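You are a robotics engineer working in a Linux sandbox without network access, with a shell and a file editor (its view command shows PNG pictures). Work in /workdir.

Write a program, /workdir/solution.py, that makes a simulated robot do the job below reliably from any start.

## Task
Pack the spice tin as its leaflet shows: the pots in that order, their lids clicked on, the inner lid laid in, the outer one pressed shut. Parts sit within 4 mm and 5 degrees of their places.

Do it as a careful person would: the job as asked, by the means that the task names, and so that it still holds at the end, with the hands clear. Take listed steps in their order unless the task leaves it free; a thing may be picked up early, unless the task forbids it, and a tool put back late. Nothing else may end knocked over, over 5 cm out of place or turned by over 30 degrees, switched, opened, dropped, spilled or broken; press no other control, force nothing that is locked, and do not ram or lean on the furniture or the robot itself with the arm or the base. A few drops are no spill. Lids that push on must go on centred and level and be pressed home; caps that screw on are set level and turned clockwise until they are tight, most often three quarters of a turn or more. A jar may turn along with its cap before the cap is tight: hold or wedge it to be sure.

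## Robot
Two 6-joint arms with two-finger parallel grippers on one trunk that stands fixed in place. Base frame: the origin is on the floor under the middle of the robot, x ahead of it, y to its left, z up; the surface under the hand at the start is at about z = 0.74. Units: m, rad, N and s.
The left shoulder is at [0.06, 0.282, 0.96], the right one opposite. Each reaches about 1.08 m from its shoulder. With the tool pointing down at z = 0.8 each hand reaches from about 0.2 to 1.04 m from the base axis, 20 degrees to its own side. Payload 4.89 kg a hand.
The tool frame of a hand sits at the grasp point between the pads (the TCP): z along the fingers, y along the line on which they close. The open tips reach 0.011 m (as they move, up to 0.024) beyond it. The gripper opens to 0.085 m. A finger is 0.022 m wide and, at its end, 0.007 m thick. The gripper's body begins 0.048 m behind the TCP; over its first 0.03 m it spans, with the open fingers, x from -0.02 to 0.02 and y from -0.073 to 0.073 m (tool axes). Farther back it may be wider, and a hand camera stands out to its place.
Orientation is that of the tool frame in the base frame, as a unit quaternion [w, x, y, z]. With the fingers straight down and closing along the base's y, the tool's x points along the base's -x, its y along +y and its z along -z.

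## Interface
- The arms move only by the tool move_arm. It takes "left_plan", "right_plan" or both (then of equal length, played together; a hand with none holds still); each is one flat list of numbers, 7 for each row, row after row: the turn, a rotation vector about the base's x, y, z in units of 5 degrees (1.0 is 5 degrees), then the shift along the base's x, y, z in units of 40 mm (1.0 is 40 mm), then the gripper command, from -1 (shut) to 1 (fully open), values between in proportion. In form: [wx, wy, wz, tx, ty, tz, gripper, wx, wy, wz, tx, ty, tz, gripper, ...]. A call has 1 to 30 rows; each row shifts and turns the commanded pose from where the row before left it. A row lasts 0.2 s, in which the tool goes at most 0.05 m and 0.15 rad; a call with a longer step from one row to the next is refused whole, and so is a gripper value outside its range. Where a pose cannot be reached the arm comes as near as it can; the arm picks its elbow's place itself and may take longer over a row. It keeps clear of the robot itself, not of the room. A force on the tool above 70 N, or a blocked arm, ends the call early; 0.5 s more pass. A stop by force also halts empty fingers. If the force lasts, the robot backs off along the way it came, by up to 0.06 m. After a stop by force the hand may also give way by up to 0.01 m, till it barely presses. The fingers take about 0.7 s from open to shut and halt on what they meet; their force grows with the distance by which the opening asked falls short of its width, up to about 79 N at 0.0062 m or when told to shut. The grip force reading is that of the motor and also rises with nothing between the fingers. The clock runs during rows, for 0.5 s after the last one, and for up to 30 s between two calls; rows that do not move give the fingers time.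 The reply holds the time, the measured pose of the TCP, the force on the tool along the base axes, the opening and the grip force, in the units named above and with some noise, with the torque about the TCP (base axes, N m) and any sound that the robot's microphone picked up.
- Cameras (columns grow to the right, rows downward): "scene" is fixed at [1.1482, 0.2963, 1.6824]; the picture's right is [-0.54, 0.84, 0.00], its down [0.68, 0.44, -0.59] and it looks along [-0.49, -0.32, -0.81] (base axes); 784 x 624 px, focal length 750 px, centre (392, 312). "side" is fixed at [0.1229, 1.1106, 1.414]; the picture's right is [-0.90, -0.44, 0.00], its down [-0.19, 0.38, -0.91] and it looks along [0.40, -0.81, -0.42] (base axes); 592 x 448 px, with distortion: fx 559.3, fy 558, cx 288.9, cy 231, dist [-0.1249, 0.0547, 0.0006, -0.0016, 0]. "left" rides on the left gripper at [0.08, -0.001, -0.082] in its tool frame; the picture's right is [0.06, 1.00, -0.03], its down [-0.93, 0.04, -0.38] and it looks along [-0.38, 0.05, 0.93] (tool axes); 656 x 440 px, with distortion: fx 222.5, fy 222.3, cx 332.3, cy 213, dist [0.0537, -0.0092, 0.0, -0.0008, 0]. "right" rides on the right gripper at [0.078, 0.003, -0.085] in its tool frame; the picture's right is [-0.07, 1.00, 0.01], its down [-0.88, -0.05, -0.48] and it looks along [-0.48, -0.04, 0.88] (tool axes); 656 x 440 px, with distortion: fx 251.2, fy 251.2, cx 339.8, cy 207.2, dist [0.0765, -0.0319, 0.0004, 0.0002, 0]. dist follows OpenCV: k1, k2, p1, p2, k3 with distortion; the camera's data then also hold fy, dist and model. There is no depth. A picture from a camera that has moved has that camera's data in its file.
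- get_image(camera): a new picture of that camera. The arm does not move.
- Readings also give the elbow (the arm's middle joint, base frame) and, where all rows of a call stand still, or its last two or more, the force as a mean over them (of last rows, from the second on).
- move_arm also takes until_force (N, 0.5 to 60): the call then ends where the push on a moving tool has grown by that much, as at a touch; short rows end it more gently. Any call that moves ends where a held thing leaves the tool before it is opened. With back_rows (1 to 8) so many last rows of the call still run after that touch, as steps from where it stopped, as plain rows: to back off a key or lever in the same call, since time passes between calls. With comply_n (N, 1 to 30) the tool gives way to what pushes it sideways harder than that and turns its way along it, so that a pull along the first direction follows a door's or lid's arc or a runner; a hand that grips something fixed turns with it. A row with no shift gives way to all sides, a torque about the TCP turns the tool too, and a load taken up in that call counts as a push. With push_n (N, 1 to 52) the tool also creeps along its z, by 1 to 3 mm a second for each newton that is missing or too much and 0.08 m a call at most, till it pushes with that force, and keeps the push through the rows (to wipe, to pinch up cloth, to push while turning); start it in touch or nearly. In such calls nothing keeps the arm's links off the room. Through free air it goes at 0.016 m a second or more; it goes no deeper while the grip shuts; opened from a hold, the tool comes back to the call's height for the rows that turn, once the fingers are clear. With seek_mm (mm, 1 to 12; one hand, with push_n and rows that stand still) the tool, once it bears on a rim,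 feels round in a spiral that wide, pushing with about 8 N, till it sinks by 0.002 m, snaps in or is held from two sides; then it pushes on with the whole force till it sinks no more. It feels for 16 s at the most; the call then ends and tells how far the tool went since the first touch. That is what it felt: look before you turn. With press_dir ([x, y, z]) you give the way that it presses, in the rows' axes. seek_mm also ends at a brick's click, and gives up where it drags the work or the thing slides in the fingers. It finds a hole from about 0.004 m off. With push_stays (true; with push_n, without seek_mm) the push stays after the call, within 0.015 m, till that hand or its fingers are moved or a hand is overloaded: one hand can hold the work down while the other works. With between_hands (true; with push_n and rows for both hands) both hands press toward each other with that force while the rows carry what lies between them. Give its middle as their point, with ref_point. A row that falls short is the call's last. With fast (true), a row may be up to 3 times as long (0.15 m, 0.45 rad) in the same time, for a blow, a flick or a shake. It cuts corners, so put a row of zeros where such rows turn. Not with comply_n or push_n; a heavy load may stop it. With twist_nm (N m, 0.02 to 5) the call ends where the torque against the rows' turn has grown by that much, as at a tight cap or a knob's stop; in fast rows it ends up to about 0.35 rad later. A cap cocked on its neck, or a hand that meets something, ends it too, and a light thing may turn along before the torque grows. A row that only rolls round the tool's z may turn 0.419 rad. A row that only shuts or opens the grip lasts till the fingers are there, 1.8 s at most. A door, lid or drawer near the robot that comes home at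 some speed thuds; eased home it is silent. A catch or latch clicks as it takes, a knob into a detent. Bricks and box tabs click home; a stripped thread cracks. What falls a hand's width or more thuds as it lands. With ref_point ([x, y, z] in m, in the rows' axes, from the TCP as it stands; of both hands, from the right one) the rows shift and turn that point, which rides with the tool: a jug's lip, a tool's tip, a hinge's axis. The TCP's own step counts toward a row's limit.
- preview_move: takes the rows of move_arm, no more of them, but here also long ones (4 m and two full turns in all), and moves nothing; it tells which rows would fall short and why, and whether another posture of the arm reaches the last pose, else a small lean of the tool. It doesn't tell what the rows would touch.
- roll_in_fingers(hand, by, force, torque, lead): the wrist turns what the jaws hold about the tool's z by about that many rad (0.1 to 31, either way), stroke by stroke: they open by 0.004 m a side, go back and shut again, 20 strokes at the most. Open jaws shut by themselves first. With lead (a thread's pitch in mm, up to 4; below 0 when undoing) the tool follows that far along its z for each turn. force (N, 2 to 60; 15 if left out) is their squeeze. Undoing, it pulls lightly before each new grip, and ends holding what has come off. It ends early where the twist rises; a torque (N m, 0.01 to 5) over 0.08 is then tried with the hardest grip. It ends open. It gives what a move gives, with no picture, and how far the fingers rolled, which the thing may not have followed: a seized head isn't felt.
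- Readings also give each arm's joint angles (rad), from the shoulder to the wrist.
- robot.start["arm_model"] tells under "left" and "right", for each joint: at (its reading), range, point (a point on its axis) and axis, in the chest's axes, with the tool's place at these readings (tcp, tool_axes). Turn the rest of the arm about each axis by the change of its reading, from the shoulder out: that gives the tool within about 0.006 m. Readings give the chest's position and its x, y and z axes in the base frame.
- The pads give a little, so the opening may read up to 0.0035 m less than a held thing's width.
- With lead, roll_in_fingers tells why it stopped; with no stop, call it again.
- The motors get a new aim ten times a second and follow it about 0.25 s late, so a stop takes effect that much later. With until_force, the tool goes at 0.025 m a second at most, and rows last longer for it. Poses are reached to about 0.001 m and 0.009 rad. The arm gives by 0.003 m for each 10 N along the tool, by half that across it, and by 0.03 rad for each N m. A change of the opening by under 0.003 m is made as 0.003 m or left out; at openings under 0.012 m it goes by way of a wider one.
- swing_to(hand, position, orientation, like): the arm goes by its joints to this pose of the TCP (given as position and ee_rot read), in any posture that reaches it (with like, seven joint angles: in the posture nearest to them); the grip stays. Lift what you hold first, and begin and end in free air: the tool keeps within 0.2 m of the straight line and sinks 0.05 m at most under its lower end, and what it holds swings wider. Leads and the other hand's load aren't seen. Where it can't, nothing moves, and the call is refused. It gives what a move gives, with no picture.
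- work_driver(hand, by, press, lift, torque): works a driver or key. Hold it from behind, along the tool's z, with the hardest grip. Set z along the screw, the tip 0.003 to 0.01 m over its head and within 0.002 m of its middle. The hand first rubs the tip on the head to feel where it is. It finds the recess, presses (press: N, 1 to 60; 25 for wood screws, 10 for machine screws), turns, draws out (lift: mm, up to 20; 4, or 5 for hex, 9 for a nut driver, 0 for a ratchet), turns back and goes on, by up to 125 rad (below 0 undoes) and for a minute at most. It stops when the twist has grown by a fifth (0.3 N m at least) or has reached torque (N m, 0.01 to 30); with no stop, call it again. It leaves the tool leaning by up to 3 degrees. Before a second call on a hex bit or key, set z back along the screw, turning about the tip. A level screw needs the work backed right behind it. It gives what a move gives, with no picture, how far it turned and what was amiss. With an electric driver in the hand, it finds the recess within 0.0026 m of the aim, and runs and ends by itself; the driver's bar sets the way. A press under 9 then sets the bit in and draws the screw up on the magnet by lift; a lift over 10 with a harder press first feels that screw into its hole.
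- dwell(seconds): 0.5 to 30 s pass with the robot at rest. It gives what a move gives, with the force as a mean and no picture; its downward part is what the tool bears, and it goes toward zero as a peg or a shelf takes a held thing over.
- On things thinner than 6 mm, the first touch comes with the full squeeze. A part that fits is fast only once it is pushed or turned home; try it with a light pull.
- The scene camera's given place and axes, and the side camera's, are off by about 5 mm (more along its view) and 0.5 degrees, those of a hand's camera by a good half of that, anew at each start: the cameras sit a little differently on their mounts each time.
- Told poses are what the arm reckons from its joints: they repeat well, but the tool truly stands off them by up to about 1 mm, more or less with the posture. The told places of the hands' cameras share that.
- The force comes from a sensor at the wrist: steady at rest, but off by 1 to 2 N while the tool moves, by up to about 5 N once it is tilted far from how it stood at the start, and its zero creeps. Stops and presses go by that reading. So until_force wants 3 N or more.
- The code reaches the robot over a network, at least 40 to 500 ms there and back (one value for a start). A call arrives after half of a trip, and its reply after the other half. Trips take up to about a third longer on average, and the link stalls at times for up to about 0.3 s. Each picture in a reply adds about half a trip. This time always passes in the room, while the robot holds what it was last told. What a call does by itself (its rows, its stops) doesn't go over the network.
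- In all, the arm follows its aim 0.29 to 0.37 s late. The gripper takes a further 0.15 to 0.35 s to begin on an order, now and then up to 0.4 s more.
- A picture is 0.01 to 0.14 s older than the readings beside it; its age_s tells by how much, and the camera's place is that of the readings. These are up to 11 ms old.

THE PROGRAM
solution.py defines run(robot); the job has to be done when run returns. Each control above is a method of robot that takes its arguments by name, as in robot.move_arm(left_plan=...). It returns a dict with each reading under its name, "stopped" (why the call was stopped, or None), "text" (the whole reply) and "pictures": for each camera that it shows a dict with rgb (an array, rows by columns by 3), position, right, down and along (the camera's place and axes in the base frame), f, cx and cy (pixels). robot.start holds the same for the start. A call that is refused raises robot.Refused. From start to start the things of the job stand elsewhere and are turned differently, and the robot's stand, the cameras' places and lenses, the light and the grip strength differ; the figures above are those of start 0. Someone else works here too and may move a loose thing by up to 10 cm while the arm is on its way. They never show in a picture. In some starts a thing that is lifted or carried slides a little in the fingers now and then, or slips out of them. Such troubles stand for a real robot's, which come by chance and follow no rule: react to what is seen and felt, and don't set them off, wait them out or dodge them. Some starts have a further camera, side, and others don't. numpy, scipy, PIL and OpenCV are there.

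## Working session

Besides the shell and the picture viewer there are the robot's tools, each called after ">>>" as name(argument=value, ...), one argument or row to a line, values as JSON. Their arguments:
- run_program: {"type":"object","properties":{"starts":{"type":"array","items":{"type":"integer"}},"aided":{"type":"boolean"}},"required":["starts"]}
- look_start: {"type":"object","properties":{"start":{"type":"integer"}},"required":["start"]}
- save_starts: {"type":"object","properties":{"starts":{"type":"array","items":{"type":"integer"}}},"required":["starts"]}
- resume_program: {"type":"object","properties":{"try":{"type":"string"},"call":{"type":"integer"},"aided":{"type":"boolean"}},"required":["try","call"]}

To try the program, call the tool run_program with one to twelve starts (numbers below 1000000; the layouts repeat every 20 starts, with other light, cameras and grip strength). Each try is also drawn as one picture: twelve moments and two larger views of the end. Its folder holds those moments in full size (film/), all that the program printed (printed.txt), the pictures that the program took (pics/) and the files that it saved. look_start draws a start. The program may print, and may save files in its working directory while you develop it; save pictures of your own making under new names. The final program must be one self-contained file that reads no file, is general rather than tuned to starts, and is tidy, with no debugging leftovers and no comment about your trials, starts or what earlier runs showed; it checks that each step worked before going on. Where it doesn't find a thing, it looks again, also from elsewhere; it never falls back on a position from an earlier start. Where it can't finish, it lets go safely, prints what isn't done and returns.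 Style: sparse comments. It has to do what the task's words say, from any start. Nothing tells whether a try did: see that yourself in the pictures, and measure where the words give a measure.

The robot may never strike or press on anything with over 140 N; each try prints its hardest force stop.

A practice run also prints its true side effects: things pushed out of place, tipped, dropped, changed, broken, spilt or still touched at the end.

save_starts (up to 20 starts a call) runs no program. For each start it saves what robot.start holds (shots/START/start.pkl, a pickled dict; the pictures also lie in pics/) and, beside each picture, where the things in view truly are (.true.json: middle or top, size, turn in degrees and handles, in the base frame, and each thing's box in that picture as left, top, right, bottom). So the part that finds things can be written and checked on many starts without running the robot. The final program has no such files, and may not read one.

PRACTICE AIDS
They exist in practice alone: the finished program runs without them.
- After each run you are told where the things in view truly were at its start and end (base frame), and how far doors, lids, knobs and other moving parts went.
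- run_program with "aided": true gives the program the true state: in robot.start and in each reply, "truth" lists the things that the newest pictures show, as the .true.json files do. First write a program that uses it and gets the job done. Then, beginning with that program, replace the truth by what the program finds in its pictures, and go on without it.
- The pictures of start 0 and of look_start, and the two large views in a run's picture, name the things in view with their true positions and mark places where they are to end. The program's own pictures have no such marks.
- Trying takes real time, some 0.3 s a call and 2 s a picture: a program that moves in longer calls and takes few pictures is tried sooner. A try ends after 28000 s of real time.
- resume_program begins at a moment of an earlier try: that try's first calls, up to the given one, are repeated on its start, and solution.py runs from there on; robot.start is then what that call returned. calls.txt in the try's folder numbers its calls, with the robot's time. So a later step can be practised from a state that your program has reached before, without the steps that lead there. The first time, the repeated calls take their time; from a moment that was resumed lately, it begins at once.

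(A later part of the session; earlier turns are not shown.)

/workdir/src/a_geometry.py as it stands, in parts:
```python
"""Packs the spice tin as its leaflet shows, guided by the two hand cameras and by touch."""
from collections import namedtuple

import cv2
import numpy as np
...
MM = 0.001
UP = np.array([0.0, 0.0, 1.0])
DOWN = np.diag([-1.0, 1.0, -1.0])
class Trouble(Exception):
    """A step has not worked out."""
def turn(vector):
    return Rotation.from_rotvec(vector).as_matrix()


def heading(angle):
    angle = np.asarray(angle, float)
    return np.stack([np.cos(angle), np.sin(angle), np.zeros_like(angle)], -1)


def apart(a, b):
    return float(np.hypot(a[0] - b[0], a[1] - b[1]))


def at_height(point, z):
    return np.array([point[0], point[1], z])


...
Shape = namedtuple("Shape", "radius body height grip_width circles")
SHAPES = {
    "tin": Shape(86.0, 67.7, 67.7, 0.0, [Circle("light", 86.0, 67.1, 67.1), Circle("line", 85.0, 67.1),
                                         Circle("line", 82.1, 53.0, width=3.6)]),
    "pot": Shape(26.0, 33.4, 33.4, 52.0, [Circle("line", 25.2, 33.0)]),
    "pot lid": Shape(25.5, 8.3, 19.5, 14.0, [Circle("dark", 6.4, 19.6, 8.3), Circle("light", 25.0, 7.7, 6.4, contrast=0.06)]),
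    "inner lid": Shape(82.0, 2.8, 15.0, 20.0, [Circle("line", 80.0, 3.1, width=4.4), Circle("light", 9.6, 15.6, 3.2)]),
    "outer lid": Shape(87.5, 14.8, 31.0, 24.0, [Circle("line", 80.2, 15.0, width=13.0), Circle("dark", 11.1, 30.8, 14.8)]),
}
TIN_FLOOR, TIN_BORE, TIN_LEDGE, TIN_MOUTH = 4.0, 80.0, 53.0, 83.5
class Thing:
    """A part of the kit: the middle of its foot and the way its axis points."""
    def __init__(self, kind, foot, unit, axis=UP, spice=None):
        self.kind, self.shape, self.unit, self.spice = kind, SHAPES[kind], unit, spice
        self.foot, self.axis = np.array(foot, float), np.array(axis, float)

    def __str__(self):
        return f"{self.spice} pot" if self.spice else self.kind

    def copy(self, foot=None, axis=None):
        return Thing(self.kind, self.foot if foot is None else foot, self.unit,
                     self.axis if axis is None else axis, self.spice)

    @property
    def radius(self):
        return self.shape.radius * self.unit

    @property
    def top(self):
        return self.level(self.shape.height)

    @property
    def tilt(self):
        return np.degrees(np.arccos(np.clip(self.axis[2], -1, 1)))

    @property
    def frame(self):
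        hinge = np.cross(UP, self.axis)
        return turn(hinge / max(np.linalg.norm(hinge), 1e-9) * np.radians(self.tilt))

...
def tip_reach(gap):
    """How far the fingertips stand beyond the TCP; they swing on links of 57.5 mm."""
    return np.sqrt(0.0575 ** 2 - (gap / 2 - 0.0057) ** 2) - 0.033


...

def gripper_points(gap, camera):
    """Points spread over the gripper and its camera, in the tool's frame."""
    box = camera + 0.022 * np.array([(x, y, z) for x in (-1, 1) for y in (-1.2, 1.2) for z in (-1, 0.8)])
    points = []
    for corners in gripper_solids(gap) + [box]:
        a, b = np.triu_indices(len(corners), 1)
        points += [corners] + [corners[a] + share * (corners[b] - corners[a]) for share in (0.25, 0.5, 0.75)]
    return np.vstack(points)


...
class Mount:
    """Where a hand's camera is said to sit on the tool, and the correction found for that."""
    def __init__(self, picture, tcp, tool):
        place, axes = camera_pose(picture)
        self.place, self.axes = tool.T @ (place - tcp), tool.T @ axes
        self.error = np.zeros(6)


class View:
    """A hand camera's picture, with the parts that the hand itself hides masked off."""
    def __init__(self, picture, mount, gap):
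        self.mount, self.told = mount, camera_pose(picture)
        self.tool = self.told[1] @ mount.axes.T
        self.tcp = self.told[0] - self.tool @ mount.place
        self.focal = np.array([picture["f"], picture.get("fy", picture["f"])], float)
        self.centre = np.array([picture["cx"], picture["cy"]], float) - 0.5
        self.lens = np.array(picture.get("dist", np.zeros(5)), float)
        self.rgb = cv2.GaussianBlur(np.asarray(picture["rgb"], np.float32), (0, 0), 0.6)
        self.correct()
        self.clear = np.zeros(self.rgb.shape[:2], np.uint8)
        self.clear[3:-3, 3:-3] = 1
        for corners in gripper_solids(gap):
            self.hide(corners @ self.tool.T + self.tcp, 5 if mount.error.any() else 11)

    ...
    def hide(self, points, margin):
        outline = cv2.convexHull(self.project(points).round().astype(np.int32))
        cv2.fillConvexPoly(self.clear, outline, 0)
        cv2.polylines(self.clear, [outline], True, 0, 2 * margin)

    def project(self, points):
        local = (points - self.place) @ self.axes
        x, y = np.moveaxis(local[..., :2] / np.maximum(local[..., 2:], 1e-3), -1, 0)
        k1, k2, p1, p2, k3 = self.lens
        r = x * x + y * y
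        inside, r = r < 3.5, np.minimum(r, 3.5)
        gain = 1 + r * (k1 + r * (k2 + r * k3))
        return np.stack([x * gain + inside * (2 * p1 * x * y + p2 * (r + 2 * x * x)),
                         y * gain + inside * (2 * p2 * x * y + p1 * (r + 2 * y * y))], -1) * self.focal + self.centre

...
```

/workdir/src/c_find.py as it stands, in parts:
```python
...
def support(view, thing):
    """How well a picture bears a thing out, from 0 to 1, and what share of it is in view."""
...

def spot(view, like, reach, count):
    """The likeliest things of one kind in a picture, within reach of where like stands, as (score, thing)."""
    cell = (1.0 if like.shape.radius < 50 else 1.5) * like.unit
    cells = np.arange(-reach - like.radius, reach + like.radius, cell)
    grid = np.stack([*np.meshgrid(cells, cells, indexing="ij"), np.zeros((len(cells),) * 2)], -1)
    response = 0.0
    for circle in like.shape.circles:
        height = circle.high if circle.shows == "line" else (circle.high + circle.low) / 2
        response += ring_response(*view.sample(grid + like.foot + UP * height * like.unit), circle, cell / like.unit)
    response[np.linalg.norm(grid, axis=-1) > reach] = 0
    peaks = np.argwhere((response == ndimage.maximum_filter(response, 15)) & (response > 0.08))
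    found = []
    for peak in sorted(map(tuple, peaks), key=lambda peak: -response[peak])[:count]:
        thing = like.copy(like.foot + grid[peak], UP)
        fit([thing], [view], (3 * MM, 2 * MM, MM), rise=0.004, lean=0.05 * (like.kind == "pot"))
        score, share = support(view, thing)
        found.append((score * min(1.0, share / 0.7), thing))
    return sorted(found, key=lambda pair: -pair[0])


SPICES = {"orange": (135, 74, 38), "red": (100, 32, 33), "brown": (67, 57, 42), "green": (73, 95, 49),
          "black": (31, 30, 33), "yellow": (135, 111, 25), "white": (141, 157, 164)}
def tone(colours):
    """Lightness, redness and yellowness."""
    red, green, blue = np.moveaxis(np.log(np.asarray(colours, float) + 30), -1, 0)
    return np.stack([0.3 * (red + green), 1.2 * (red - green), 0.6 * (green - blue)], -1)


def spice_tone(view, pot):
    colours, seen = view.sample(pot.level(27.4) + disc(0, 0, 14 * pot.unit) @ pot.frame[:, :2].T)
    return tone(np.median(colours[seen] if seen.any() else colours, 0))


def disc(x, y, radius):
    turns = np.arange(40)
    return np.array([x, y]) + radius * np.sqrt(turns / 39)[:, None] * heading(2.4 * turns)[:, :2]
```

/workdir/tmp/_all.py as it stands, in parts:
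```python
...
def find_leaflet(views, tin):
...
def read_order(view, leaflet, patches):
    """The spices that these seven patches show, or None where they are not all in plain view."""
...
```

View /workdir/tmp/a.png

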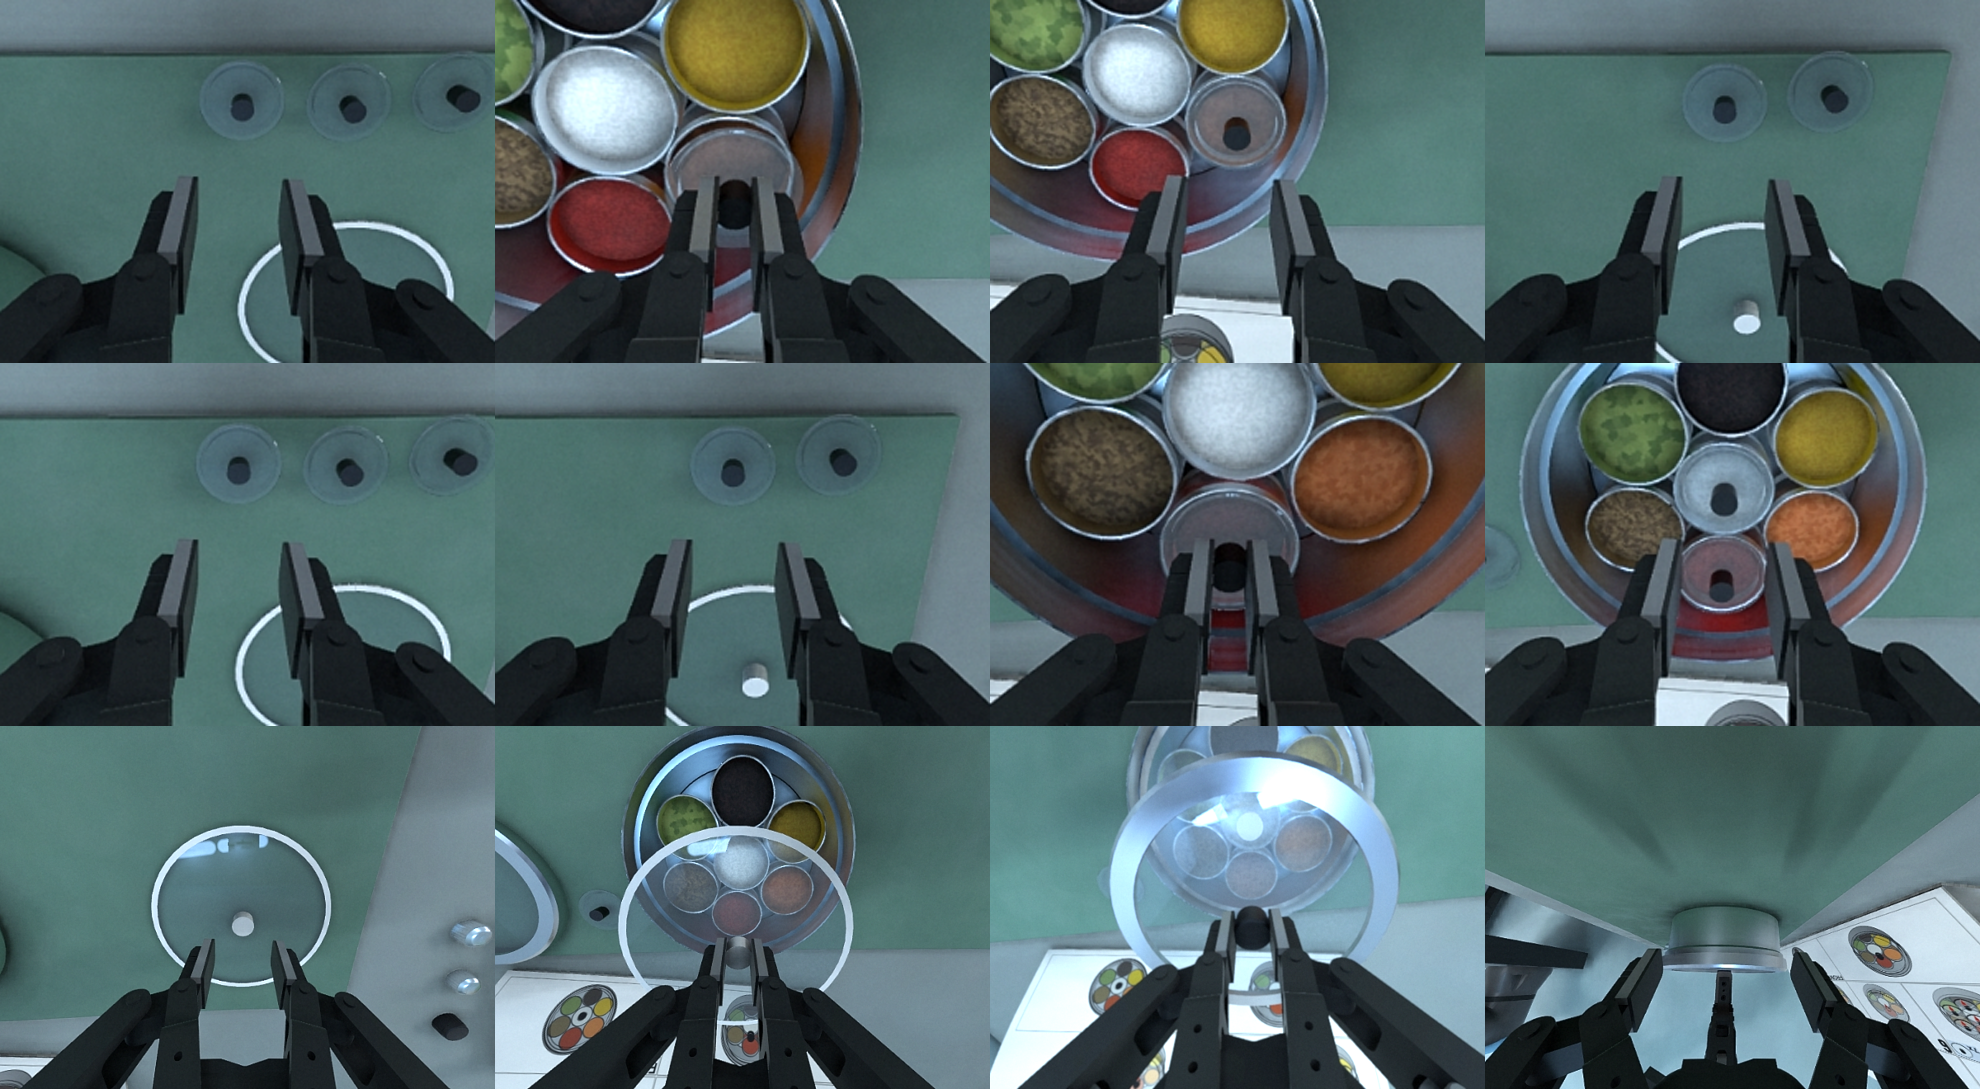

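```bash
cd /workdir && cat > src/e_hand.py <<'E'


# ---------------------------------------------------------------- the arms

Posture = namedtuple("Posture", "bearing forearm stretch roll")


def attitude(yaw, lean=0.0):
    """Fingers down, turned about the vertical and tipped about the line on which they close."""
    return turn([0, 0, yaw]) @ turn([0, -lean, 0]) @ DOWN


def reading_pose(reading, side):
    return np.array(reading[f"{side}_position"]), Rotation.from_quat(np.roll(reading[f"{side}_ee_rot"], -1)).as_matrix()


class Hand:
    """One arm. Rows count from the commanded pose, so that is kept track of as aim and aim_tool."""

    def __init__(self, robot, side):
        self.robot, self.side, self.reading = robot, side, robot.start
        self.outward = 1 if side == "left" else -1
        self.shoulder = np.add(robot.start["arm_model"][side]["point"][0], robot.start["chest position"])
        self.opening, self.held = self.gap, None
        self.reset_aim()
        self.mount = Mount(robot.start["pictures"][side], self.aim, self.aim_tool)
        self.lane = self.outward * min(0.24, self.outward * self.aim[1])
        bearing = self.posture(self.aim, self.aim_tool).bearing
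        self.berth = self.shoulder + turn([0, 0, bearing]) @ [0.33, -self.outward * 0.134, 0.14]

    @property
    def tcp(self):
        return np.array(self.reading[f"{self.side}_position"])

    @property
    def gap(self):
        return self.reading[f"{self.side}_finger_gap"]

    @property
    def force(self):
        return np.array(self.reading[f"{self.side}_contact_force"])

    def reset_aim(self):
        self.aim, self.aim_tool = reading_pose(self.reading, self.side)
        self.checks = 0.5

    def check_aim(self):
        """Averages a reading taken in free air into the commanded pose."""
        tcp, tool = reading_pose(self.reading, self.side)
        self.checks = 1 if np.linalg.norm(tcp - self.aim) > 3 * MM else min(self.checks + 1, 5)
        self.aim = self.aim + (tcp - self.aim) / self.checks
        self.aim_tool = turn(Rotation.from_matrix(tool @ self.aim_tool.T).as_rotvec() / self.checks) @ self.aim_tool

    def posture(self, tcp, tool):
        wrist = tcp - 0.242 * tool[:, 2] - self.shoulder
        bearing = np.arctan2(wrist[1], wrist[0]) + self.outward * np.arcsin(min(1.0, 0.134 / np.hypot(*wrist[:2])))
        sideways = heading(bearing + np.pi / 2)
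        link = np.cross(tool[:, 2], sideways)
        forearm = wrist - 0.1 * link / np.linalg.norm(link) + self.outward * 0.134 * sideways
        return Posture(bearing, forearm + self.shoulder, np.linalg.norm(forearm),
                       np.arctan2(link @ tool[:, 1], -link @ tool[:, 0]))

    def load(self, pose=None):
        """The held thing in the base frame."""
        tcp, tool = pose or reading_pose(self.reading, self.side)
        return self.held.copy(tcp + tool @ self.held.foot, tool @ self.held.axis)

    def hold(self, thing, pose=None):
        tcp, tool = pose or reading_pose(self.reading, self.side)
        self.held = thing.copy(tool.T @ (thing.foot - tcp), tool.T @ thing.axis)

    def rows_to(self, tcp, tool, step):
        """Rows along a straight line, turning the way that stays within the last joint's range."""
        yaws, tips = [], []
        for pose in ((self.aim, self.aim_tool), (tcp, tool)):
            posture = self.posture(*pose)
            yaws.append(posture.bearing - posture.roll)
            tips.append(Rotation.from_matrix(pose[1] @ attitude(yaws[-1]).T).as_rotvec())
        shift, yaw, tip = tcp - self.aim, yaws[1] - yaws[0], tips[1] - tips[0]
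        count = int(np.ceil(max(np.linalg.norm(shift) / step, np.linalg.norm(tip + UP * yaw) / 0.13) - 1e-3))
        rows = []
        for share in np.arange(1, count + 1) / max(count, 1):
            turned = turn(tips[0] + share * tip) @ attitude(yaws[0] + share * yaw)
            spin = Rotation.from_matrix(turned @ self.aim_tool.T).as_rotvec(degrees=True)
            rows.append([*spin / 5, *shift / count / 0.04])
            self.aim, self.aim_tool = self.aim + shift / count, turned
        return rows

    def play(self, rows, rest=0, **options):
        """Runs rows; tells whether they were stopped."""
        rows = [[*row, self.opening / 0.0425 - 1] for row in rows + [[0.0] * 6] * max(rest, not rows)]
        for first in range(0, len(rows), 30):
            plan = np.clip(rows[first:first + 30], -9, [9] * 6 + [1]).ravel().tolist()
            self.reading = self.robot.move_arm(**{f"{self.side}_plan": plan}, **options)
            if self.reading["stopped"]:
                self.reset_aim()
                return True
        return False

    def go(self, *poses, step=0.04):
        """Moves through free air."""
        stopped = self.play([row for tcp, tool in poses for row in self.rows_to(tcp, tool, step)], rest=1)
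        if stopped:
            raise Trouble(f"the {self.side} hand {self.reading['stopped']}")
        self.check_aim()
        if np.linalg.norm(self.tcp - poses[-1][0]) > 0.01:
            raise Trouble(f"the {self.side} hand fell short of its place")

    def feel(self, tcp, force=4.0, step=2 * MM):
        """Moves slowly; tells whether something was touched."""
        return self.play(self.rows_to(tcp, self.aim_tool, step), until_force=force)

    def set_jaws(self, opening):
        self.opening = opening
        self.play([], rest=4)

    def look(self):
        return View(self.robot.get_image(camera=self.side)["pictures"][self.side], self.mount, self.gap)
E
cat > src/f_table.py <<'E'


# ---------------------------------------------------------------- what stands where

TABLE_HEIGHT = 0.74
MAT_THICKNESS = 0.01
LEAST_SCORE = {"tin": 0.25, "pot": 0.55, "pot lid": 0.38, "inner lid": 0.35, "outer lid": 0.3}


class Table:
    """Both hands and all that they have found out about the work place."""

    def __init__(self, robot):
        self.hands = [Hand(robot, "right"), Hand(robot, "left")]
        self.mat, self.unit = TABLE_HEIGHT + MAT_THICKNESS, MM
        self.tin = self.leaflet = self.mat_outline = None
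        self.loose, self.packed, self.fitted = [], [], []
        self.tones = {spice: tone(colour) for spice, colour in SPICES.items()}
        self.edges = {hand: hand.outward * hand.lane + 0.1 for hand in self.hands}

    @property
    def things(self):
        return self.loose + self.packed + self.fitted + [self.tin] * (self.tin is not None)

    def reaches(self, hand, tcp, tool):
        """Whether the arm gets there, clear of the other hand and without its forearm straying far past the kit."""
        posture = hand.posture(tcp, tool)
        other = next(other.berth for other in self.hands if other is not hand)
        return (posture.stretch < 0.805 and abs(posture.roll) < 2.85
                and hand.outward * posture.forearm[1] < self.edges[hand] + 0.055
                and min(apart(other, tcp), apart(other, tcp - 0.24 * tool[:, 2])) > 0.2)

    def clearance(self, hand, tcp, tool, gap, obstacles):
        points = gripper_points(round(gap, 3), tuple(hand.mount.place)) @ tool.T + tcp
        margins = [thing.distance(points).min() for thing in obstacles if apart(thing.foot, tcp) < thing.radius + 0.15]
        if self.leaflet:
            margins.append(self.leaflet.distance(points).min() - 0.015)
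        return min(margins + [self.edges[hand] + 0.1 - np.max(hand.outward * points[:, 1])])

    def hover(self, hand, tcp, tool):
        """The same place, just high enough for the hand and its load to pass over everything."""
        highest = max([self.mat + 0.075] + [thing.top[2] for thing in self.things])
        hang = 0.026
        if hand.held:
            load = hand.load((np.zeros(3), tool))
            hang = max(hang, load.radius * np.sin(np.radians(load.tilt)) - load.foot[2])
        return at_height(tcp, highest + hang + 0.012)

    def travel(self, hand, tcp, tool):
        for other in self.hands:
            if other is not hand and np.linalg.norm(other.aim - other.berth) > 0.02:
                other.go(*self.route(other, other.berth, DOWN))
        hand.go(*self.route(hand, np.array(tcp, float), tool))

    def route(self, hand, tcp, tool):
        ends = [(hand.aim, hand.aim_tool), (tcp, tool)]
        return [(at_height(place, max(place[2], self.hover(hand, place, turned)[2])), turned)
                for place, turned in ends] + ends[1:]

    def vantage(self, hand, point, tool, rise):
        """A place within reach from which the camera sees this point well, or None."""
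        ray = tool @ hand.mount.axes @ [0, -0.36, 1] - 0.4 * UP
        camera = self.hover(hand, point, tool) + UP * rise + tool @ hand.mount.place
        ideal = point + ray * (camera[2] - point[2]) / ray[2] - tool @ hand.mount.place
        for offset in disc(0, 0, 0.1 + rise / 2):
            tcp = ideal + [*offset, 0]
            if self.reaches(hand, tcp, tool) and self.clearance(hand, tcp, tool, hand.gap, []) > 0:
                return tcp
        return None

    def look_over(self, point, rise, hands=None):
        """A picture of the place round a point, by whichever hand gets there."""
        for lean in np.radians([0, 15, 30]):
            for hand in hands or sorted(self.hands, key=lambda hand: apart(hand.shoulder, point)):
                for yaw in np.radians([0, 30, -30, 60, -60]):
                    tcp = self.vantage(hand, point, attitude(yaw, lean), rise)
                    if tcp is not None:
                        self.travel(hand, tcp, attitude(yaw, lean))
                        return hand.look()
        return None

    def survey(self, height):
        views = []
        for hand in self.hands:
            for x in (0.56, 0.67, 0.78):
                self.travel(hand, [x, hand.lane, self.mat + height], DOWN)
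                views.append(hand.look())
        return views

    def sightings(self, view, kind, around=None, reach=None):
        """The things of one kind that a picture shows standing round the tin."""
        around = view.tcp if around is None else around
        like = Thing(kind, at_height(around, self.mat), self.unit)
        found = []
        for score, thing in spot(view, like, reach or view.place[2] - self.mat, 10 if "pot" in kind else 3):
            beside = found + [self.tin] * (self.tin is not None and kind != "tin")
            if (score > LEAST_SCORE[kind] and not (self.leaflet and self.leaflet.distance(thing.foot[None])[0] < 0)
                    and all(apart(thing.foot, other.foot) > 0.8 * (thing.radius + other.radius) for other in beside)):
                thing.score = score
                found.append(thing)
        return found

    def guess_scale(self, views):
        def fitness(unit):
            scores = [score for view in views[1::3]
                      for score, _ in spot(view, Thing("pot", at_height(view.tcp, self.mat), unit), 0.3, 4, rise=0.0)]
            return sum(sorted(scores)[-5:])

        self.unit = max(np.arange(0.92, 1.25, 0.04) * MM, key=fitness)
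        pots = [pot for view in views[1::3] for pot in self.sightings(view, "pot") if pot.score > 0.7]
        if len(pots) < 3:
            raise Trouble("the pots were not found")
        fit(pots, views, np.array([9, 9, 6, 6, 4, 4, 2, 2]) * MM, rise=0.01, lean=0.05, scale=0.04,
            mounts=[hand.mount for hand in self.hands])
        self.unit, self.mat = pots[0].unit, np.percentile([pot.foot[2] for pot in pots], 60)

    def take_stock(self, views):
        tins = [tin for view in views for tin in self.sightings(view, "tin")]
        if not tins:
            raise Trouble("the tin was not found")
        self.tin = max(tins, key=lambda tin: sum(other.score for other in tins if apart(tin.foot, other.foot) < 0.01))
        self.leaflet = find_leaflet([view for view in views if view.tcp[0] > self.tin.foot[0] - 0.12] or views, self.tin)[1]
        pots, tones = [], []
        for view in reversed(views):
            for pot in self.sightings(view, "pot"):
                if all(apart(pot.foot, other.foot) > pot.radius for other in pots):
                    pots.append(pot)
                    tones.append([])
                tones[np.argmin([apart(pot.foot, other.foot) for other in pots])].append(spice_tone(view, pot))
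        costs = np.array([[np.sum((np.mean(seen, 0) - known) ** 2) + 0.02 / len(seen) for known in self.tones.values()]
                          for seen in tones])
        if len(pots) < len(SPICES) or costs[linear_sum_assignment(costs)].max() > 0.15:
            raise Trouble("not all the pots were found")
        self.loose = []
        for row, column in zip(*linear_sum_assignment(costs)):
            pots[row].spice = list(SPICES)[column]
            self.tones[pots[row].spice] = np.mean(tones[row], 0)
            self.loose.append(pots[row])
        for view in views:
            for kind in ("outer lid", "inner lid", "pot lid"):
                self.review(view, kind)
        sure = [thing for thing in self.things if thing.score > LEAST_SCORE[thing.kind] + 0.1]
        self.edges = {hand: max(hand.outward * thing.foot[1] + thing.radius for thing in sure) for hand in self.hands}
        self.mat_outline = ConvexHull([thing.foot[:2] + offset for thing in sure if thing.kind != "pot"
                                       for offset in disc(0, 0, 0.6 * thing.radius)]).equations

    def review(self, view, kind, around=None, reach=None):
        """Brings the list of loose things up to date from a picture; returns those that it shows."""
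        found = []
        for thing in self.sightings(view, kind, around, reach):
            if apart(thing.foot, self.tin.foot) < 0.6 and not (kind == "pot lid" and any(
                    other.kind != kind and apart(thing.foot, other.foot) < other.radius
                    and support(view, other)[0] > 0.2 for other in self.loose)):
                found.append(thing)
        if kind == "pot":
            found = self.name_pots(view, found)
        elif kind != "pot lid":
            found = found[:1]
        for thing in found:
            same = [other for other in self.loose if str(other) == str(thing)
                    and (kind != "pot lid" or apart(thing.foot, other.foot) < 1.5 * thing.radius)]
            thing.score = max([thing.score] + [other.score for other in same])
            self.loose = [other for other in self.loose if other not in same] + [thing]
        return found

    def name_pots(self, view, pots):
        taken = [thing.spice for thing in self.packed + [hand.held for hand in self.hands if hand.held]]
        spices = [spice for spice in SPICES if spice not in taken]
        costs = np.zeros((len(pots), len(spices)))
        for row, pot in enumerate(pots):
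            there = [other.spice for other in self.loose if apart(pot.foot, other.foot) < pot.radius / 2]
            costs[row] = [np.linalg.norm(spice_tone(view, pot) - self.tones[spice]) - 0.1 * (spice in there) for spice in spices]
        for row, column in zip(*linear_sum_assignment(np.minimum(costs, 0.25))):
            if costs[row, column] < 0.25:
                pots[row].spice = spices[column]
        return [pot for pot in pots if pot.spice]

    def free_spots(self, radius, near):
        """Places on the mat with that much room round them, the nearest first."""
        steps = np.arange(-0.45, 0.45, 0.015)
        spots = np.stack(np.meshgrid(steps, steps, 0.0), -1).reshape(-1, 3) + at_height(self.tin.foot, self.mat)
        spots = spots[np.max(spots[:, :2] @ self.mat_outline[:, :2].T + self.mat_outline[:, 2], 1) < -0.02]
        for thing in self.things:
            spots = spots[np.hypot(*(spots - thing.foot).T[:2]) > thing.radius + radius]
        return sorted(spots, key=lambda spot: apart(spot, near))

    def calibrate(self, hand, views):
        """Finds how the camera really sits: from views with the wrist turned, and a touch of the mat."""
        middle = at_height(self.tin.foot + [-0.09, hand.outward * 0.1, 0], self.mat + 0.15)
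        while hand.posture(middle, DOWN).stretch > 0.77:
            middle += at_height(hand.shoulder - middle, 0) * 0.02
        views = [view for view in views if view.mount is hand.mount]
        bearing = hand.posture(middle, DOWN).bearing
        for yaw, shift in ((-2.1, 0.0), (0.0, 0.0), (2.1, 0.0), (2.1, -0.08)):
            self.travel(hand, middle + [shift, 0, 0], attitude(bearing - hand.outward * yaw))
            views.append(hand.look())
        things = [thing.copy() for thing in self.things if apart(thing.foot, middle) < 0.25]
        fit(things, views, np.array([8, 6, 6, 4, 4, 2]) * MM, rise=0.005, lean=0.1, scale=0.02, mounts=[hand.mount])
        things = [thing for thing in things
                  if all(score > 0.3 for score, share in (support(view, thing) for view in views[-4:]) if share > 0.7)]
        fit(things, views, np.array([3, 2, 2, 1, 1]) * MM, rise=0.005, lean=0.1, scale=0.02, mounts=[hand.mount])
        if len(things) < 3:
            raise Trouble(f"the {hand.side} camera could not be calibrated")
        self.unit = things[0].unit
        for view in views[-4:]:
            for kind in ("pot", "pot lid"):
                self.review(view, kind)
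        heights = np.array([thing.foot[2] for thing in things])
        seen_at = np.median(heights[heights > np.percentile(heights, 75) - 3 * MM])
        felt_at = self.touch_mat(hand, middle)
        if abs(felt_at - seen_at) > 0.012:
            raise Trouble("the mat was not where the camera saw it")
        hand.mount.error[:3] += hand.mount.axes.T @ [0, 0, seen_at - felt_at]
        hand.mount.calibrated = True
        for thing in self.things:
            thing.foot[2] += felt_at - self.mat
            thing.unit = self.unit
        self.mat = self.tin.foot[2] = felt_at

    def touch_mat(self, hand, near):
        hand.opening = 0.0
        for spot in self.free_spots(0.025, near):
            tcp, tool = spot + UP * tip_reach(0.0), attitude(0.0)
            if self.reaches(hand, tcp + UP * 0.1, tool) and self.clearance(hand, tcp, tool, 0.0, self.things) > 0.008:
                self.travel(hand, self.hover(hand, tcp, tool), tool)
                hand.feel(tcp + UP * 0.015, step=5 * MM)
                hand.feel(tcp - UP * 0.02)
                height = hand.tcp[2] - tip_reach(0.0)
                hand.go((self.hover(hand, tcp, tool), tool))
                return height
        raise Trouble("no free place was found on the mat")

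    def read_leaflet(self):
        """The spices in the order of the steps: round the ring, then the middle."""
        readings = []
        for distance, shift in ((0.3, 0.1), (0.27, 0.2), (0.33, 0.0), (0.25, 0.15)):
            target = self.leaflet.at([(shift, 0.36)])[0]
            tool = attitude(self.leaflet.pose[3], np.radians(45))
            for hand in sorted(self.hands, key=lambda hand: apart(hand.shoulder, target)):
                ray = tool @ hand.mount.axes @ [0, -0.33, 0.94]
                tcp = target - distance * ray - tool @ hand.mount.place
                if self.reaches(hand, tcp, tool):
                    hand.opening = 0.085
                    self.travel(hand, tcp, tool)
                    view = hand.look()
                    likeness, leaflet = find_leaflet([view], self.tin)
                    if likeness > 0.65:
                        self.leaflet = leaflet
                        ring = read_order(view, leaflet, FROM_ABOVE)
                        if ring and ring in readings + [read_order(view, leaflet, STEP_ICONS)]:
                            return ring
                        readings.append(ring)
                    break
        raise Trouble("the leaflet could not be read")
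E
cat > src/g_pack.py <<'E'


# ---------------------------------------------------------------- the job

Grasp = namedtuple("Grasp", "hand lean yaw")
LEANS = np.radians([0, 5, -5, 10, -10, 15, -15, 20, -20, 25, -25])
YAWS = np.radians(np.arange(-180, 180, 15))
POT_GRIP = 5.5 * MM
RING_RADIUS = 53.4
POT_LID_SEAT, OUTER_LID_SEAT = 28.0, 58.5


def grip_pose(thing, yaw, lean):
    """Pots are taken just under the rim, as the tin leaves no room beside them; lids by their knobs."""
    tool = thing.frame @ attitude(yaw, lean)
    off_centre = 0.012 * lean
    if thing.kind == "pot":
        tips = thing.top - thing.axis * POT_GRIP
    else:
        tips = thing.level(thing.shape.body) + thing.axis * (1.5 * MM + (0.011 - abs(off_centre)) * abs(np.sin(lean)))
    return tips - tool @ [off_centre, 0, tip_reach(thing.width)], tool


def levelled_pose(hand, foot, yaw, lean):
    """The tool's pose at which the held thing stands level on this point."""
    tool = attitude(yaw, lean)
    tool = hand.load((foot, tool)).frame.T @ tool
    return foot - tool @ hand.held.foot, tool


class Packer(Table):
    def __init__(self, robot):
        super().__init__(robot)
        self.order, self.grasp = None, None

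    # ---- planning

    def best_yaw(self, hand, thing, lean, slack, obstacles, yaws=YAWS):
        """The cost and the wrist's turn for gripping a thing that stands so, the jaws wider by slack."""
        options = [(np.inf, 0.0)]
        for yaw in yaws:
            tcp, tool = grip_pose(thing, yaw, lean)
            if self.reaches(hand, tcp, tool) and self.reaches(hand, self.hover(hand, tcp, tool) + UP * 0.03, tool):
                room = self.clearance(hand, tcp, tool, thing.width + slack, obstacles)
                if room > 0:
                    posture = hand.posture(tcp, tool)
                    in_tin = apart(thing.foot, self.tin.foot) < self.tin.radius
                    options.append((3 * np.exp(-room / (2.5 * MM)) + 0.1 * abs(posture.roll) + posture.stretch
                                    + 3 * in_tin * apart(tcp + tool @ hand.mount.place, self.tin.foot), yaw))
        return min(options)

    def best_placing(self, hand, goal, lean):
        obstacles = [thing for thing in self.things if thing not in self.packed and str(thing) != str(goal)
                     or thing in self.fitted]
        offset = goal.foot - self.tin.foot
        radial = np.arctan2(offset[1], offset[0]) if apart(offset, (0, 0)) > 0.02 else 0.0
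        return self.best_yaw(hand, goal, lean, 0.006, obstacles, YAWS + radial)

    def plan(self, thing, foot):
        """The best grasp by which one hand can take a thing and stand it level on that point, or None."""
        best, grasp = np.inf, None
        others = [other for other in self.things if other is not thing and str(other) != str(thing)
                  or apart(other.foot, thing.foot) > thing.radius and other.kind == "pot lid"]
        for lean in LEANS:
            for hand in self.hands:
                if 5 * abs(lean) + 1 < best:
                    cost, yaw = self.best_yaw(hand, thing, lean, 0.014, others)
                    if cost < best:
                        cost += 5 * abs(lean) + self.best_placing(hand, thing.copy(foot, UP), lean)[0]
                    if cost < best:
                        best, grasp = cost, Grasp(hand, lean, yaw)
        return grasp

    def plan_relay(self, thing, foot):
        """A free place on the mat from which the thing can be taken on, and the grasp that gets it there."""
        for spot in self.free_spots(thing.radius + 0.02, self.tin.foot - [0.16, 0, 0])[:60:3]:
            grasp = self.plan(thing, spot)
            if grasp and self.plan(thing.copy(spot, UP), foot):
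                return spot, grasp
        raise Trouble(f"there is no way to bring the {thing} to its place")

    def slot(self, index):
        """Where a pot belongs. The leaflet's top is the far side; the ring keeps to the pots already in."""
        floor = self.tin.level(TIN_FLOOR)
        if index == len(RING):
            return floor
        drift = sum(complex(*(pot.foot - floor)[:2]) * np.exp(-1j * angle) for pot, angle in zip(self.packed, RING))
        return floor + RING_RADIUS * self.unit * heading(RING[index] + np.angle(drift or -1j))

    # ---- taking

    def seek(self, kind, spice):
        """The loose thing wanted; where none is known, the table is searched."""
        places = [(x, y) for y in (0.0, -0.2, 0.2, -0.35, 0.35) for x in (-0.17, 0.03)]
        for rise, place in [(rise, place) for rise in (0.12, 0.04) for place in places] + [(None, None)]:
            known = [thing for thing in self.loose if (thing.kind, thing.spice) == (kind, spice)]
            if known:
                return known
            view = place and self.look_over(self.tin.foot + [*place, 0], rise)
            if view:
                self.review(view, kind)
        raise Trouble(f"the {Thing(kind, UP, MM, spice=spice)} was not found")

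    def measure(self, thing, grasp):
        """Looks at a thing from two places, ending over it. Returns None if it is no longer there."""
        hand, level = grasp.hand, thing.copy(axis=UP)
        tcp, tool = grip_pose(level, grasp.yaw, grasp.lean)
        over = self.hover(hand, tcp, tool)
        hand.opening = thing.width + 0.014
        beside = [over + 0.06 * heading(grasp.yaw + angle) + UP * 0.015 for angle in (0, 0.8, -0.8, 1.6, -1.6, 2.2, -2.2)]
        beside = [place for place in beside if self.reaches(hand, place, tool)
                  and self.clearance(hand, place, tool, hand.opening, []) > 0]
        self.travel(hand, (beside + [over])[0], tool)
        views = [hand.look()]
        hand.go((over, tool))
        views.append(hand.look())
        found = [other for other in self.review(views[1], thing.kind, thing.foot, 0.13) if str(other) == str(thing)
                 and apart(other.foot, thing.foot) < 0.015]
        if not found:
            self.loose = [other for other in self.loose if other is not thing]
            view = self.look_over(thing.foot, 0.12)
            if view:
                self.review(view, thing.kind, thing.foot, 0.2)
            return None
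        thing = found[0]
        both = thing.copy()
        fit([both], views, np.array([6, 4, 3, 2, 1, 1]) * MM, rise=0.008, lean=0.01 if thing.kind == "pot lid" else 0.2)
        if min(support(view, both)[0] for view in views) < 0.8 * LEAST_SCORE[thing.kind]:
            return None
        if both.tilt < 3:
            both = both.copy(both.top - UP * both.shape.height * self.unit, UP)
        thing.foot, thing.axis = both.foot, both.axis
        return thing

    def take(self, thing, grasp):
        hand, self.grasp = grasp.hand, grasp
        tcp, tool = grip_pose(thing, grasp.yaw, grasp.lean)
        near = tcp + thing.axis * (0.012 if thing.kind == "pot" else 0.022)
        self.travel(hand, self.hover(hand, near, tool), tool)
        hand.go((near, tool), step=0.02)
        if thing.kind == "pot":
            touched = hand.feel(tcp, step=4 * MM)
        else:
            # Lids are gripped just over their plates, which are felt for.
            if hand.feel(tcp - thing.axis * 0.008):
                thing.foot += thing.axis * ((hand.tcp - tcp) @ thing.axis + 1.5 * MM
                                            + tip_reach(thing.width) - tip_reach(hand.gap))
            touched = (hand.tcp - tcp) @ thing.axis > 3 * MM
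            tcp = grip_pose(thing, grasp.yaw, grasp.lean)[0]
        if touched:
            raise Trouble(f"the fingers met something over the {thing}")
        hand.go((tcp, tool))
        hand.set_jaws(thing.width - 0.005 if thing.kind == "pot" else 0.0)
        if not -0.004 < hand.gap - thing.width < 0.002:
            hand.set_jaws(thing.width + 0.014)
            raise Trouble(f"the fingers missed the {thing}")
        hand.hold(thing)
        hand.held.foot[1] = 0.0
        self.loose = [other for other in self.loose if other is not thing]
        hand.go((tcp + UP * 0.015, tool), step=0.008)

    def fetch(self, kind, foot, spice=None):
        """Takes up a thing with a hand that can stand it on that point."""
        for _ in range(10):
            known = self.seek(kind, spice)
            thing = min(known, key=lambda thing: apart(thing.foot, foot) - 2 * min(thing.score, 0.55)
                        - 3 * np.sign(thing.foot[1] - self.tin.foot[1]) * (foot[1] - self.tin.foot[1]))
            grasp = self.plan(thing, foot)
            stop, grasp = (foot, grasp) if grasp else self.plan_relay(thing, foot)
            thing = self.measure(thing, grasp)
            if thing:
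                self.take(thing, grasp)
                if stop is foot:
                    return grasp.hand
                self.set_down(grasp.hand, stop)
        raise Trouble(f"no {kind} could be taken")

    # ---- putting

    def inspect(self, hand, tool, rise=0.0):
        """Measures the tin, the pots in it and what the hand holds."""
        for higher in (rise, rise + 0.08, rise):
            tcp = self.vantage(hand, self.tin.level(TIN_LEDGE), tool, higher)
            if tcp is None:
                continue
            self.travel(hand, tcp, tool)
            view = hand.look()
            if hand.held:
                self.check_load(hand, view)
            if self.track_tin(view):
                return view
        raise Trouble("the tin was not found")

    def check_load(self, hand, view):
        pose = view.tcp, view.tool
        load = hand.load(pose)
        seen = load.copy()
        fit([seen], [view], np.array([4, 3, 2, 1, 1]) * MM, rise=0.002, lean=0.03)
        if support(view, seen)[0] > LEAST_SCORE[load.kind]:
            load = seen
            hand.hold(load, pose)
        view.hide_thing(load)

    def track_tin(self, view):
        """Follows the tin and its pots; tells whether the picture was a good one of them."""
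        tin = self.tin.copy()
        fit([tin], [view], np.array([5, 3, 2, 1, 1]) * MM, rise=0.3 * MM)
        moved = support(view, tin)[0] < LEAST_SCORE["tin"]
        if moved:
            tin = next(iter(self.sightings(view, "tin", self.tin.foot, 0.15)), self.tin)
        for thing in self.packed + self.fitted:
            thing.foot += at_height(tin.foot - self.tin.foot, 0)
        self.tin.foot = at_height(tin.foot, self.mat)
        if not moved:
            fit(self.packed, [view], np.array([2, 1.5, 1, 1]) * MM, rise=0.3 * MM)
            for pot in self.packed:
                pot.foot[2] = self.tin.level(TIN_FLOOR)[2]
        return not moved

    def bring(self, hand, goal):
        """Carries the held thing to the tin; returns the tool's pose for standing it on goal()."""
        for again in (False, True):
            cost, yaw = self.best_placing(hand, hand.held.copy(goal(), UP), self.grasp.lean)
            if cost == np.inf:
                raise Trouble(f"the place of the {hand.held} is out of reach")
            pose = levelled_pose(hand, goal(), yaw, self.grasp.lean)
            if not again:
                self.inspect(hand, pose[1])
        self.travel(hand, self.hover(hand, *pose), pose[1])
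        return pose

    def lower(self, hand, tcp, tool, start):
        """Goes down from start (m) over a pose till there is a touch; returns how far over it that came."""
        hand.go((tcp + UP * start, tool), step=0.015)
        hand.go((tcp + UP * start, tool))
        hand.feel(tcp - UP * 0.006, force=3.5)
        return hand.tcp[2] - tcp[2]

    def let_go(self, hand):
        thing = hand.load()
        hand.held = None
        hand.set_jaws(thing.width + 0.005)
        hand.go((hand.aim + UP * 0.02, hand.aim_tool), step=0.008)
        return thing

    def set_down(self, hand, near):
        """Stands the held thing on a free part of the mat."""
        for spot in self.free_spots(hand.held.radius + 0.015, near):
            cost, yaw = self.best_placing(hand, hand.held.copy(spot, UP), self.grasp.lean)
            if cost < np.inf:
                tcp, tool = levelled_pose(hand, spot, yaw, self.grasp.lean)
                self.travel(hand, self.hover(hand, tcp, tool), tool)
                hand.feel(tcp - UP * 0.015, force=3.5, step=4 * MM)
                self.loose.append(self.let_go(hand))
                return
        raise Trouble(f"there is no room to put the {hand.held} down")

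    def press(self, hand):
        """Presses the held lid down by steps, without side load, till it is heard to snap."""
        rest, touch = hand.force, hand.tcp
        push, snapped = np.zeros(3), bool(hand.reading.get("heard"))
        while not snapped and push[2] < 57 and touch[2] - hand.aim[2] < 0.05:
            step = at_height(np.clip(push / 6000, -1.5 * MM, 1.5 * MM), -np.clip((61 - push[2]) / 3500, MM, 5 * MM))
            stopped = hand.play(hand.rows_to(hand.aim + step, hand.aim_tool, 2.5 * MM), rest=2)
            push, snapped = hand.force - rest, bool(hand.reading.get("heard"))
            if stopped:
                break
        hand.play(hand.rows_to(hand.tcp, hand.aim_tool, 5 * MM), rest=1)
        return snapped

    # ---- the steps

    def get_ready(self):
        views = self.survey(0.3)
        self.guess_scale(views)
        self.take_stock(views)
        for hand in reversed(self.hands):
            self.calibrate(hand, views)
        self.order = self.read_leaflet()

    def roomiest(self, index):
        """The point by a slot that keeps farthest from the tin's wall and the pots already in."""
        slot, radius = self.slot(index), SHAPES["pot"].radius * self.unit
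        steps = np.linspace(-2.5, 2.5, 51) * MM
        points = slot + np.stack(np.meshgrid(steps, steps, 0.0), -1).reshape(-1, 3)
        gaps = [TIN_BORE * self.unit + 0.6 * MM - radius - np.hypot(*(points - self.tin.foot).T[:2])]
        gaps += [np.hypot(*(points - pot.foot).T[:2]) - 2 * radius for pot in self.packed]
        return points[np.argmax(np.minimum(np.min(gaps, 0), 1.2 * MM) - 0.2 * np.linalg.norm(points - slot, axis=1))]

    def pack_pot(self, index):
        hand = self.fetch("pot", self.slot(index), self.order[index])
        for _ in range(4):
            tcp, tool = self.bring(hand, lambda: self.roomiest(index))
            inward = (self.slot(len(RING)) - self.slot(index)) * 0.05
            hand.go(*[(tcp + inward + UP * height * self.unit, tool) for height in (70, 44)], step=0.012)
            if self.lower(hand, tcp, tool, 38 * self.unit) < POT_GRIP + 0.006:
                break
        else:
            raise Trouble(f"the {hand.held} does not go into its place")
        pot = self.let_go(hand)
        self.packed.append(pot.copy(at_height(pot.foot, self.slot(index)[2]), UP))
        view = self.inspect(hand, tool, 0.04)
        if support(view, self.packed[-1])[0] < 0.4:
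            print("NOT SEEN", pot)

    def close_with(self, hand, seat):
        for _ in range(4):
            tcp, tool = self.bring(hand, seat)
            if self.lower(hand, tcp, tool, 0.014) < 3.2 * MM and self.press(hand):
                self.fitted.append(self.let_go(hand))
                return
        raise Trouble(f"the {hand.held} does not snap on")

    def cap_pot(self, index):
        def seat():
            return self.packed[index].level(POT_LID_SEAT)

        self.close_with(self.fetch("pot lid", seat()), seat)

    def lay_inner_lid(self):
        def seat():
            return self.tin.level(TIN_LEDGE)

        hand = self.fetch("inner lid", seat())
        for _ in range(5):
            tcp, tool = self.bring(hand, seat)
            if self.lower(hand, tcp, tool, 20 * self.unit) < 3 * MM:
                self.fitted.append(self.let_go(hand))
                return
        raise Trouble("the inner lid does not go in")

    def shut_tin(self):
        def seat():
            return self.tin.level(OUTER_LID_SEAT)

        self.close_with(self.fetch("outer lid", seat()), seat)

    def free_hands(self):
        for hand in self.hands:
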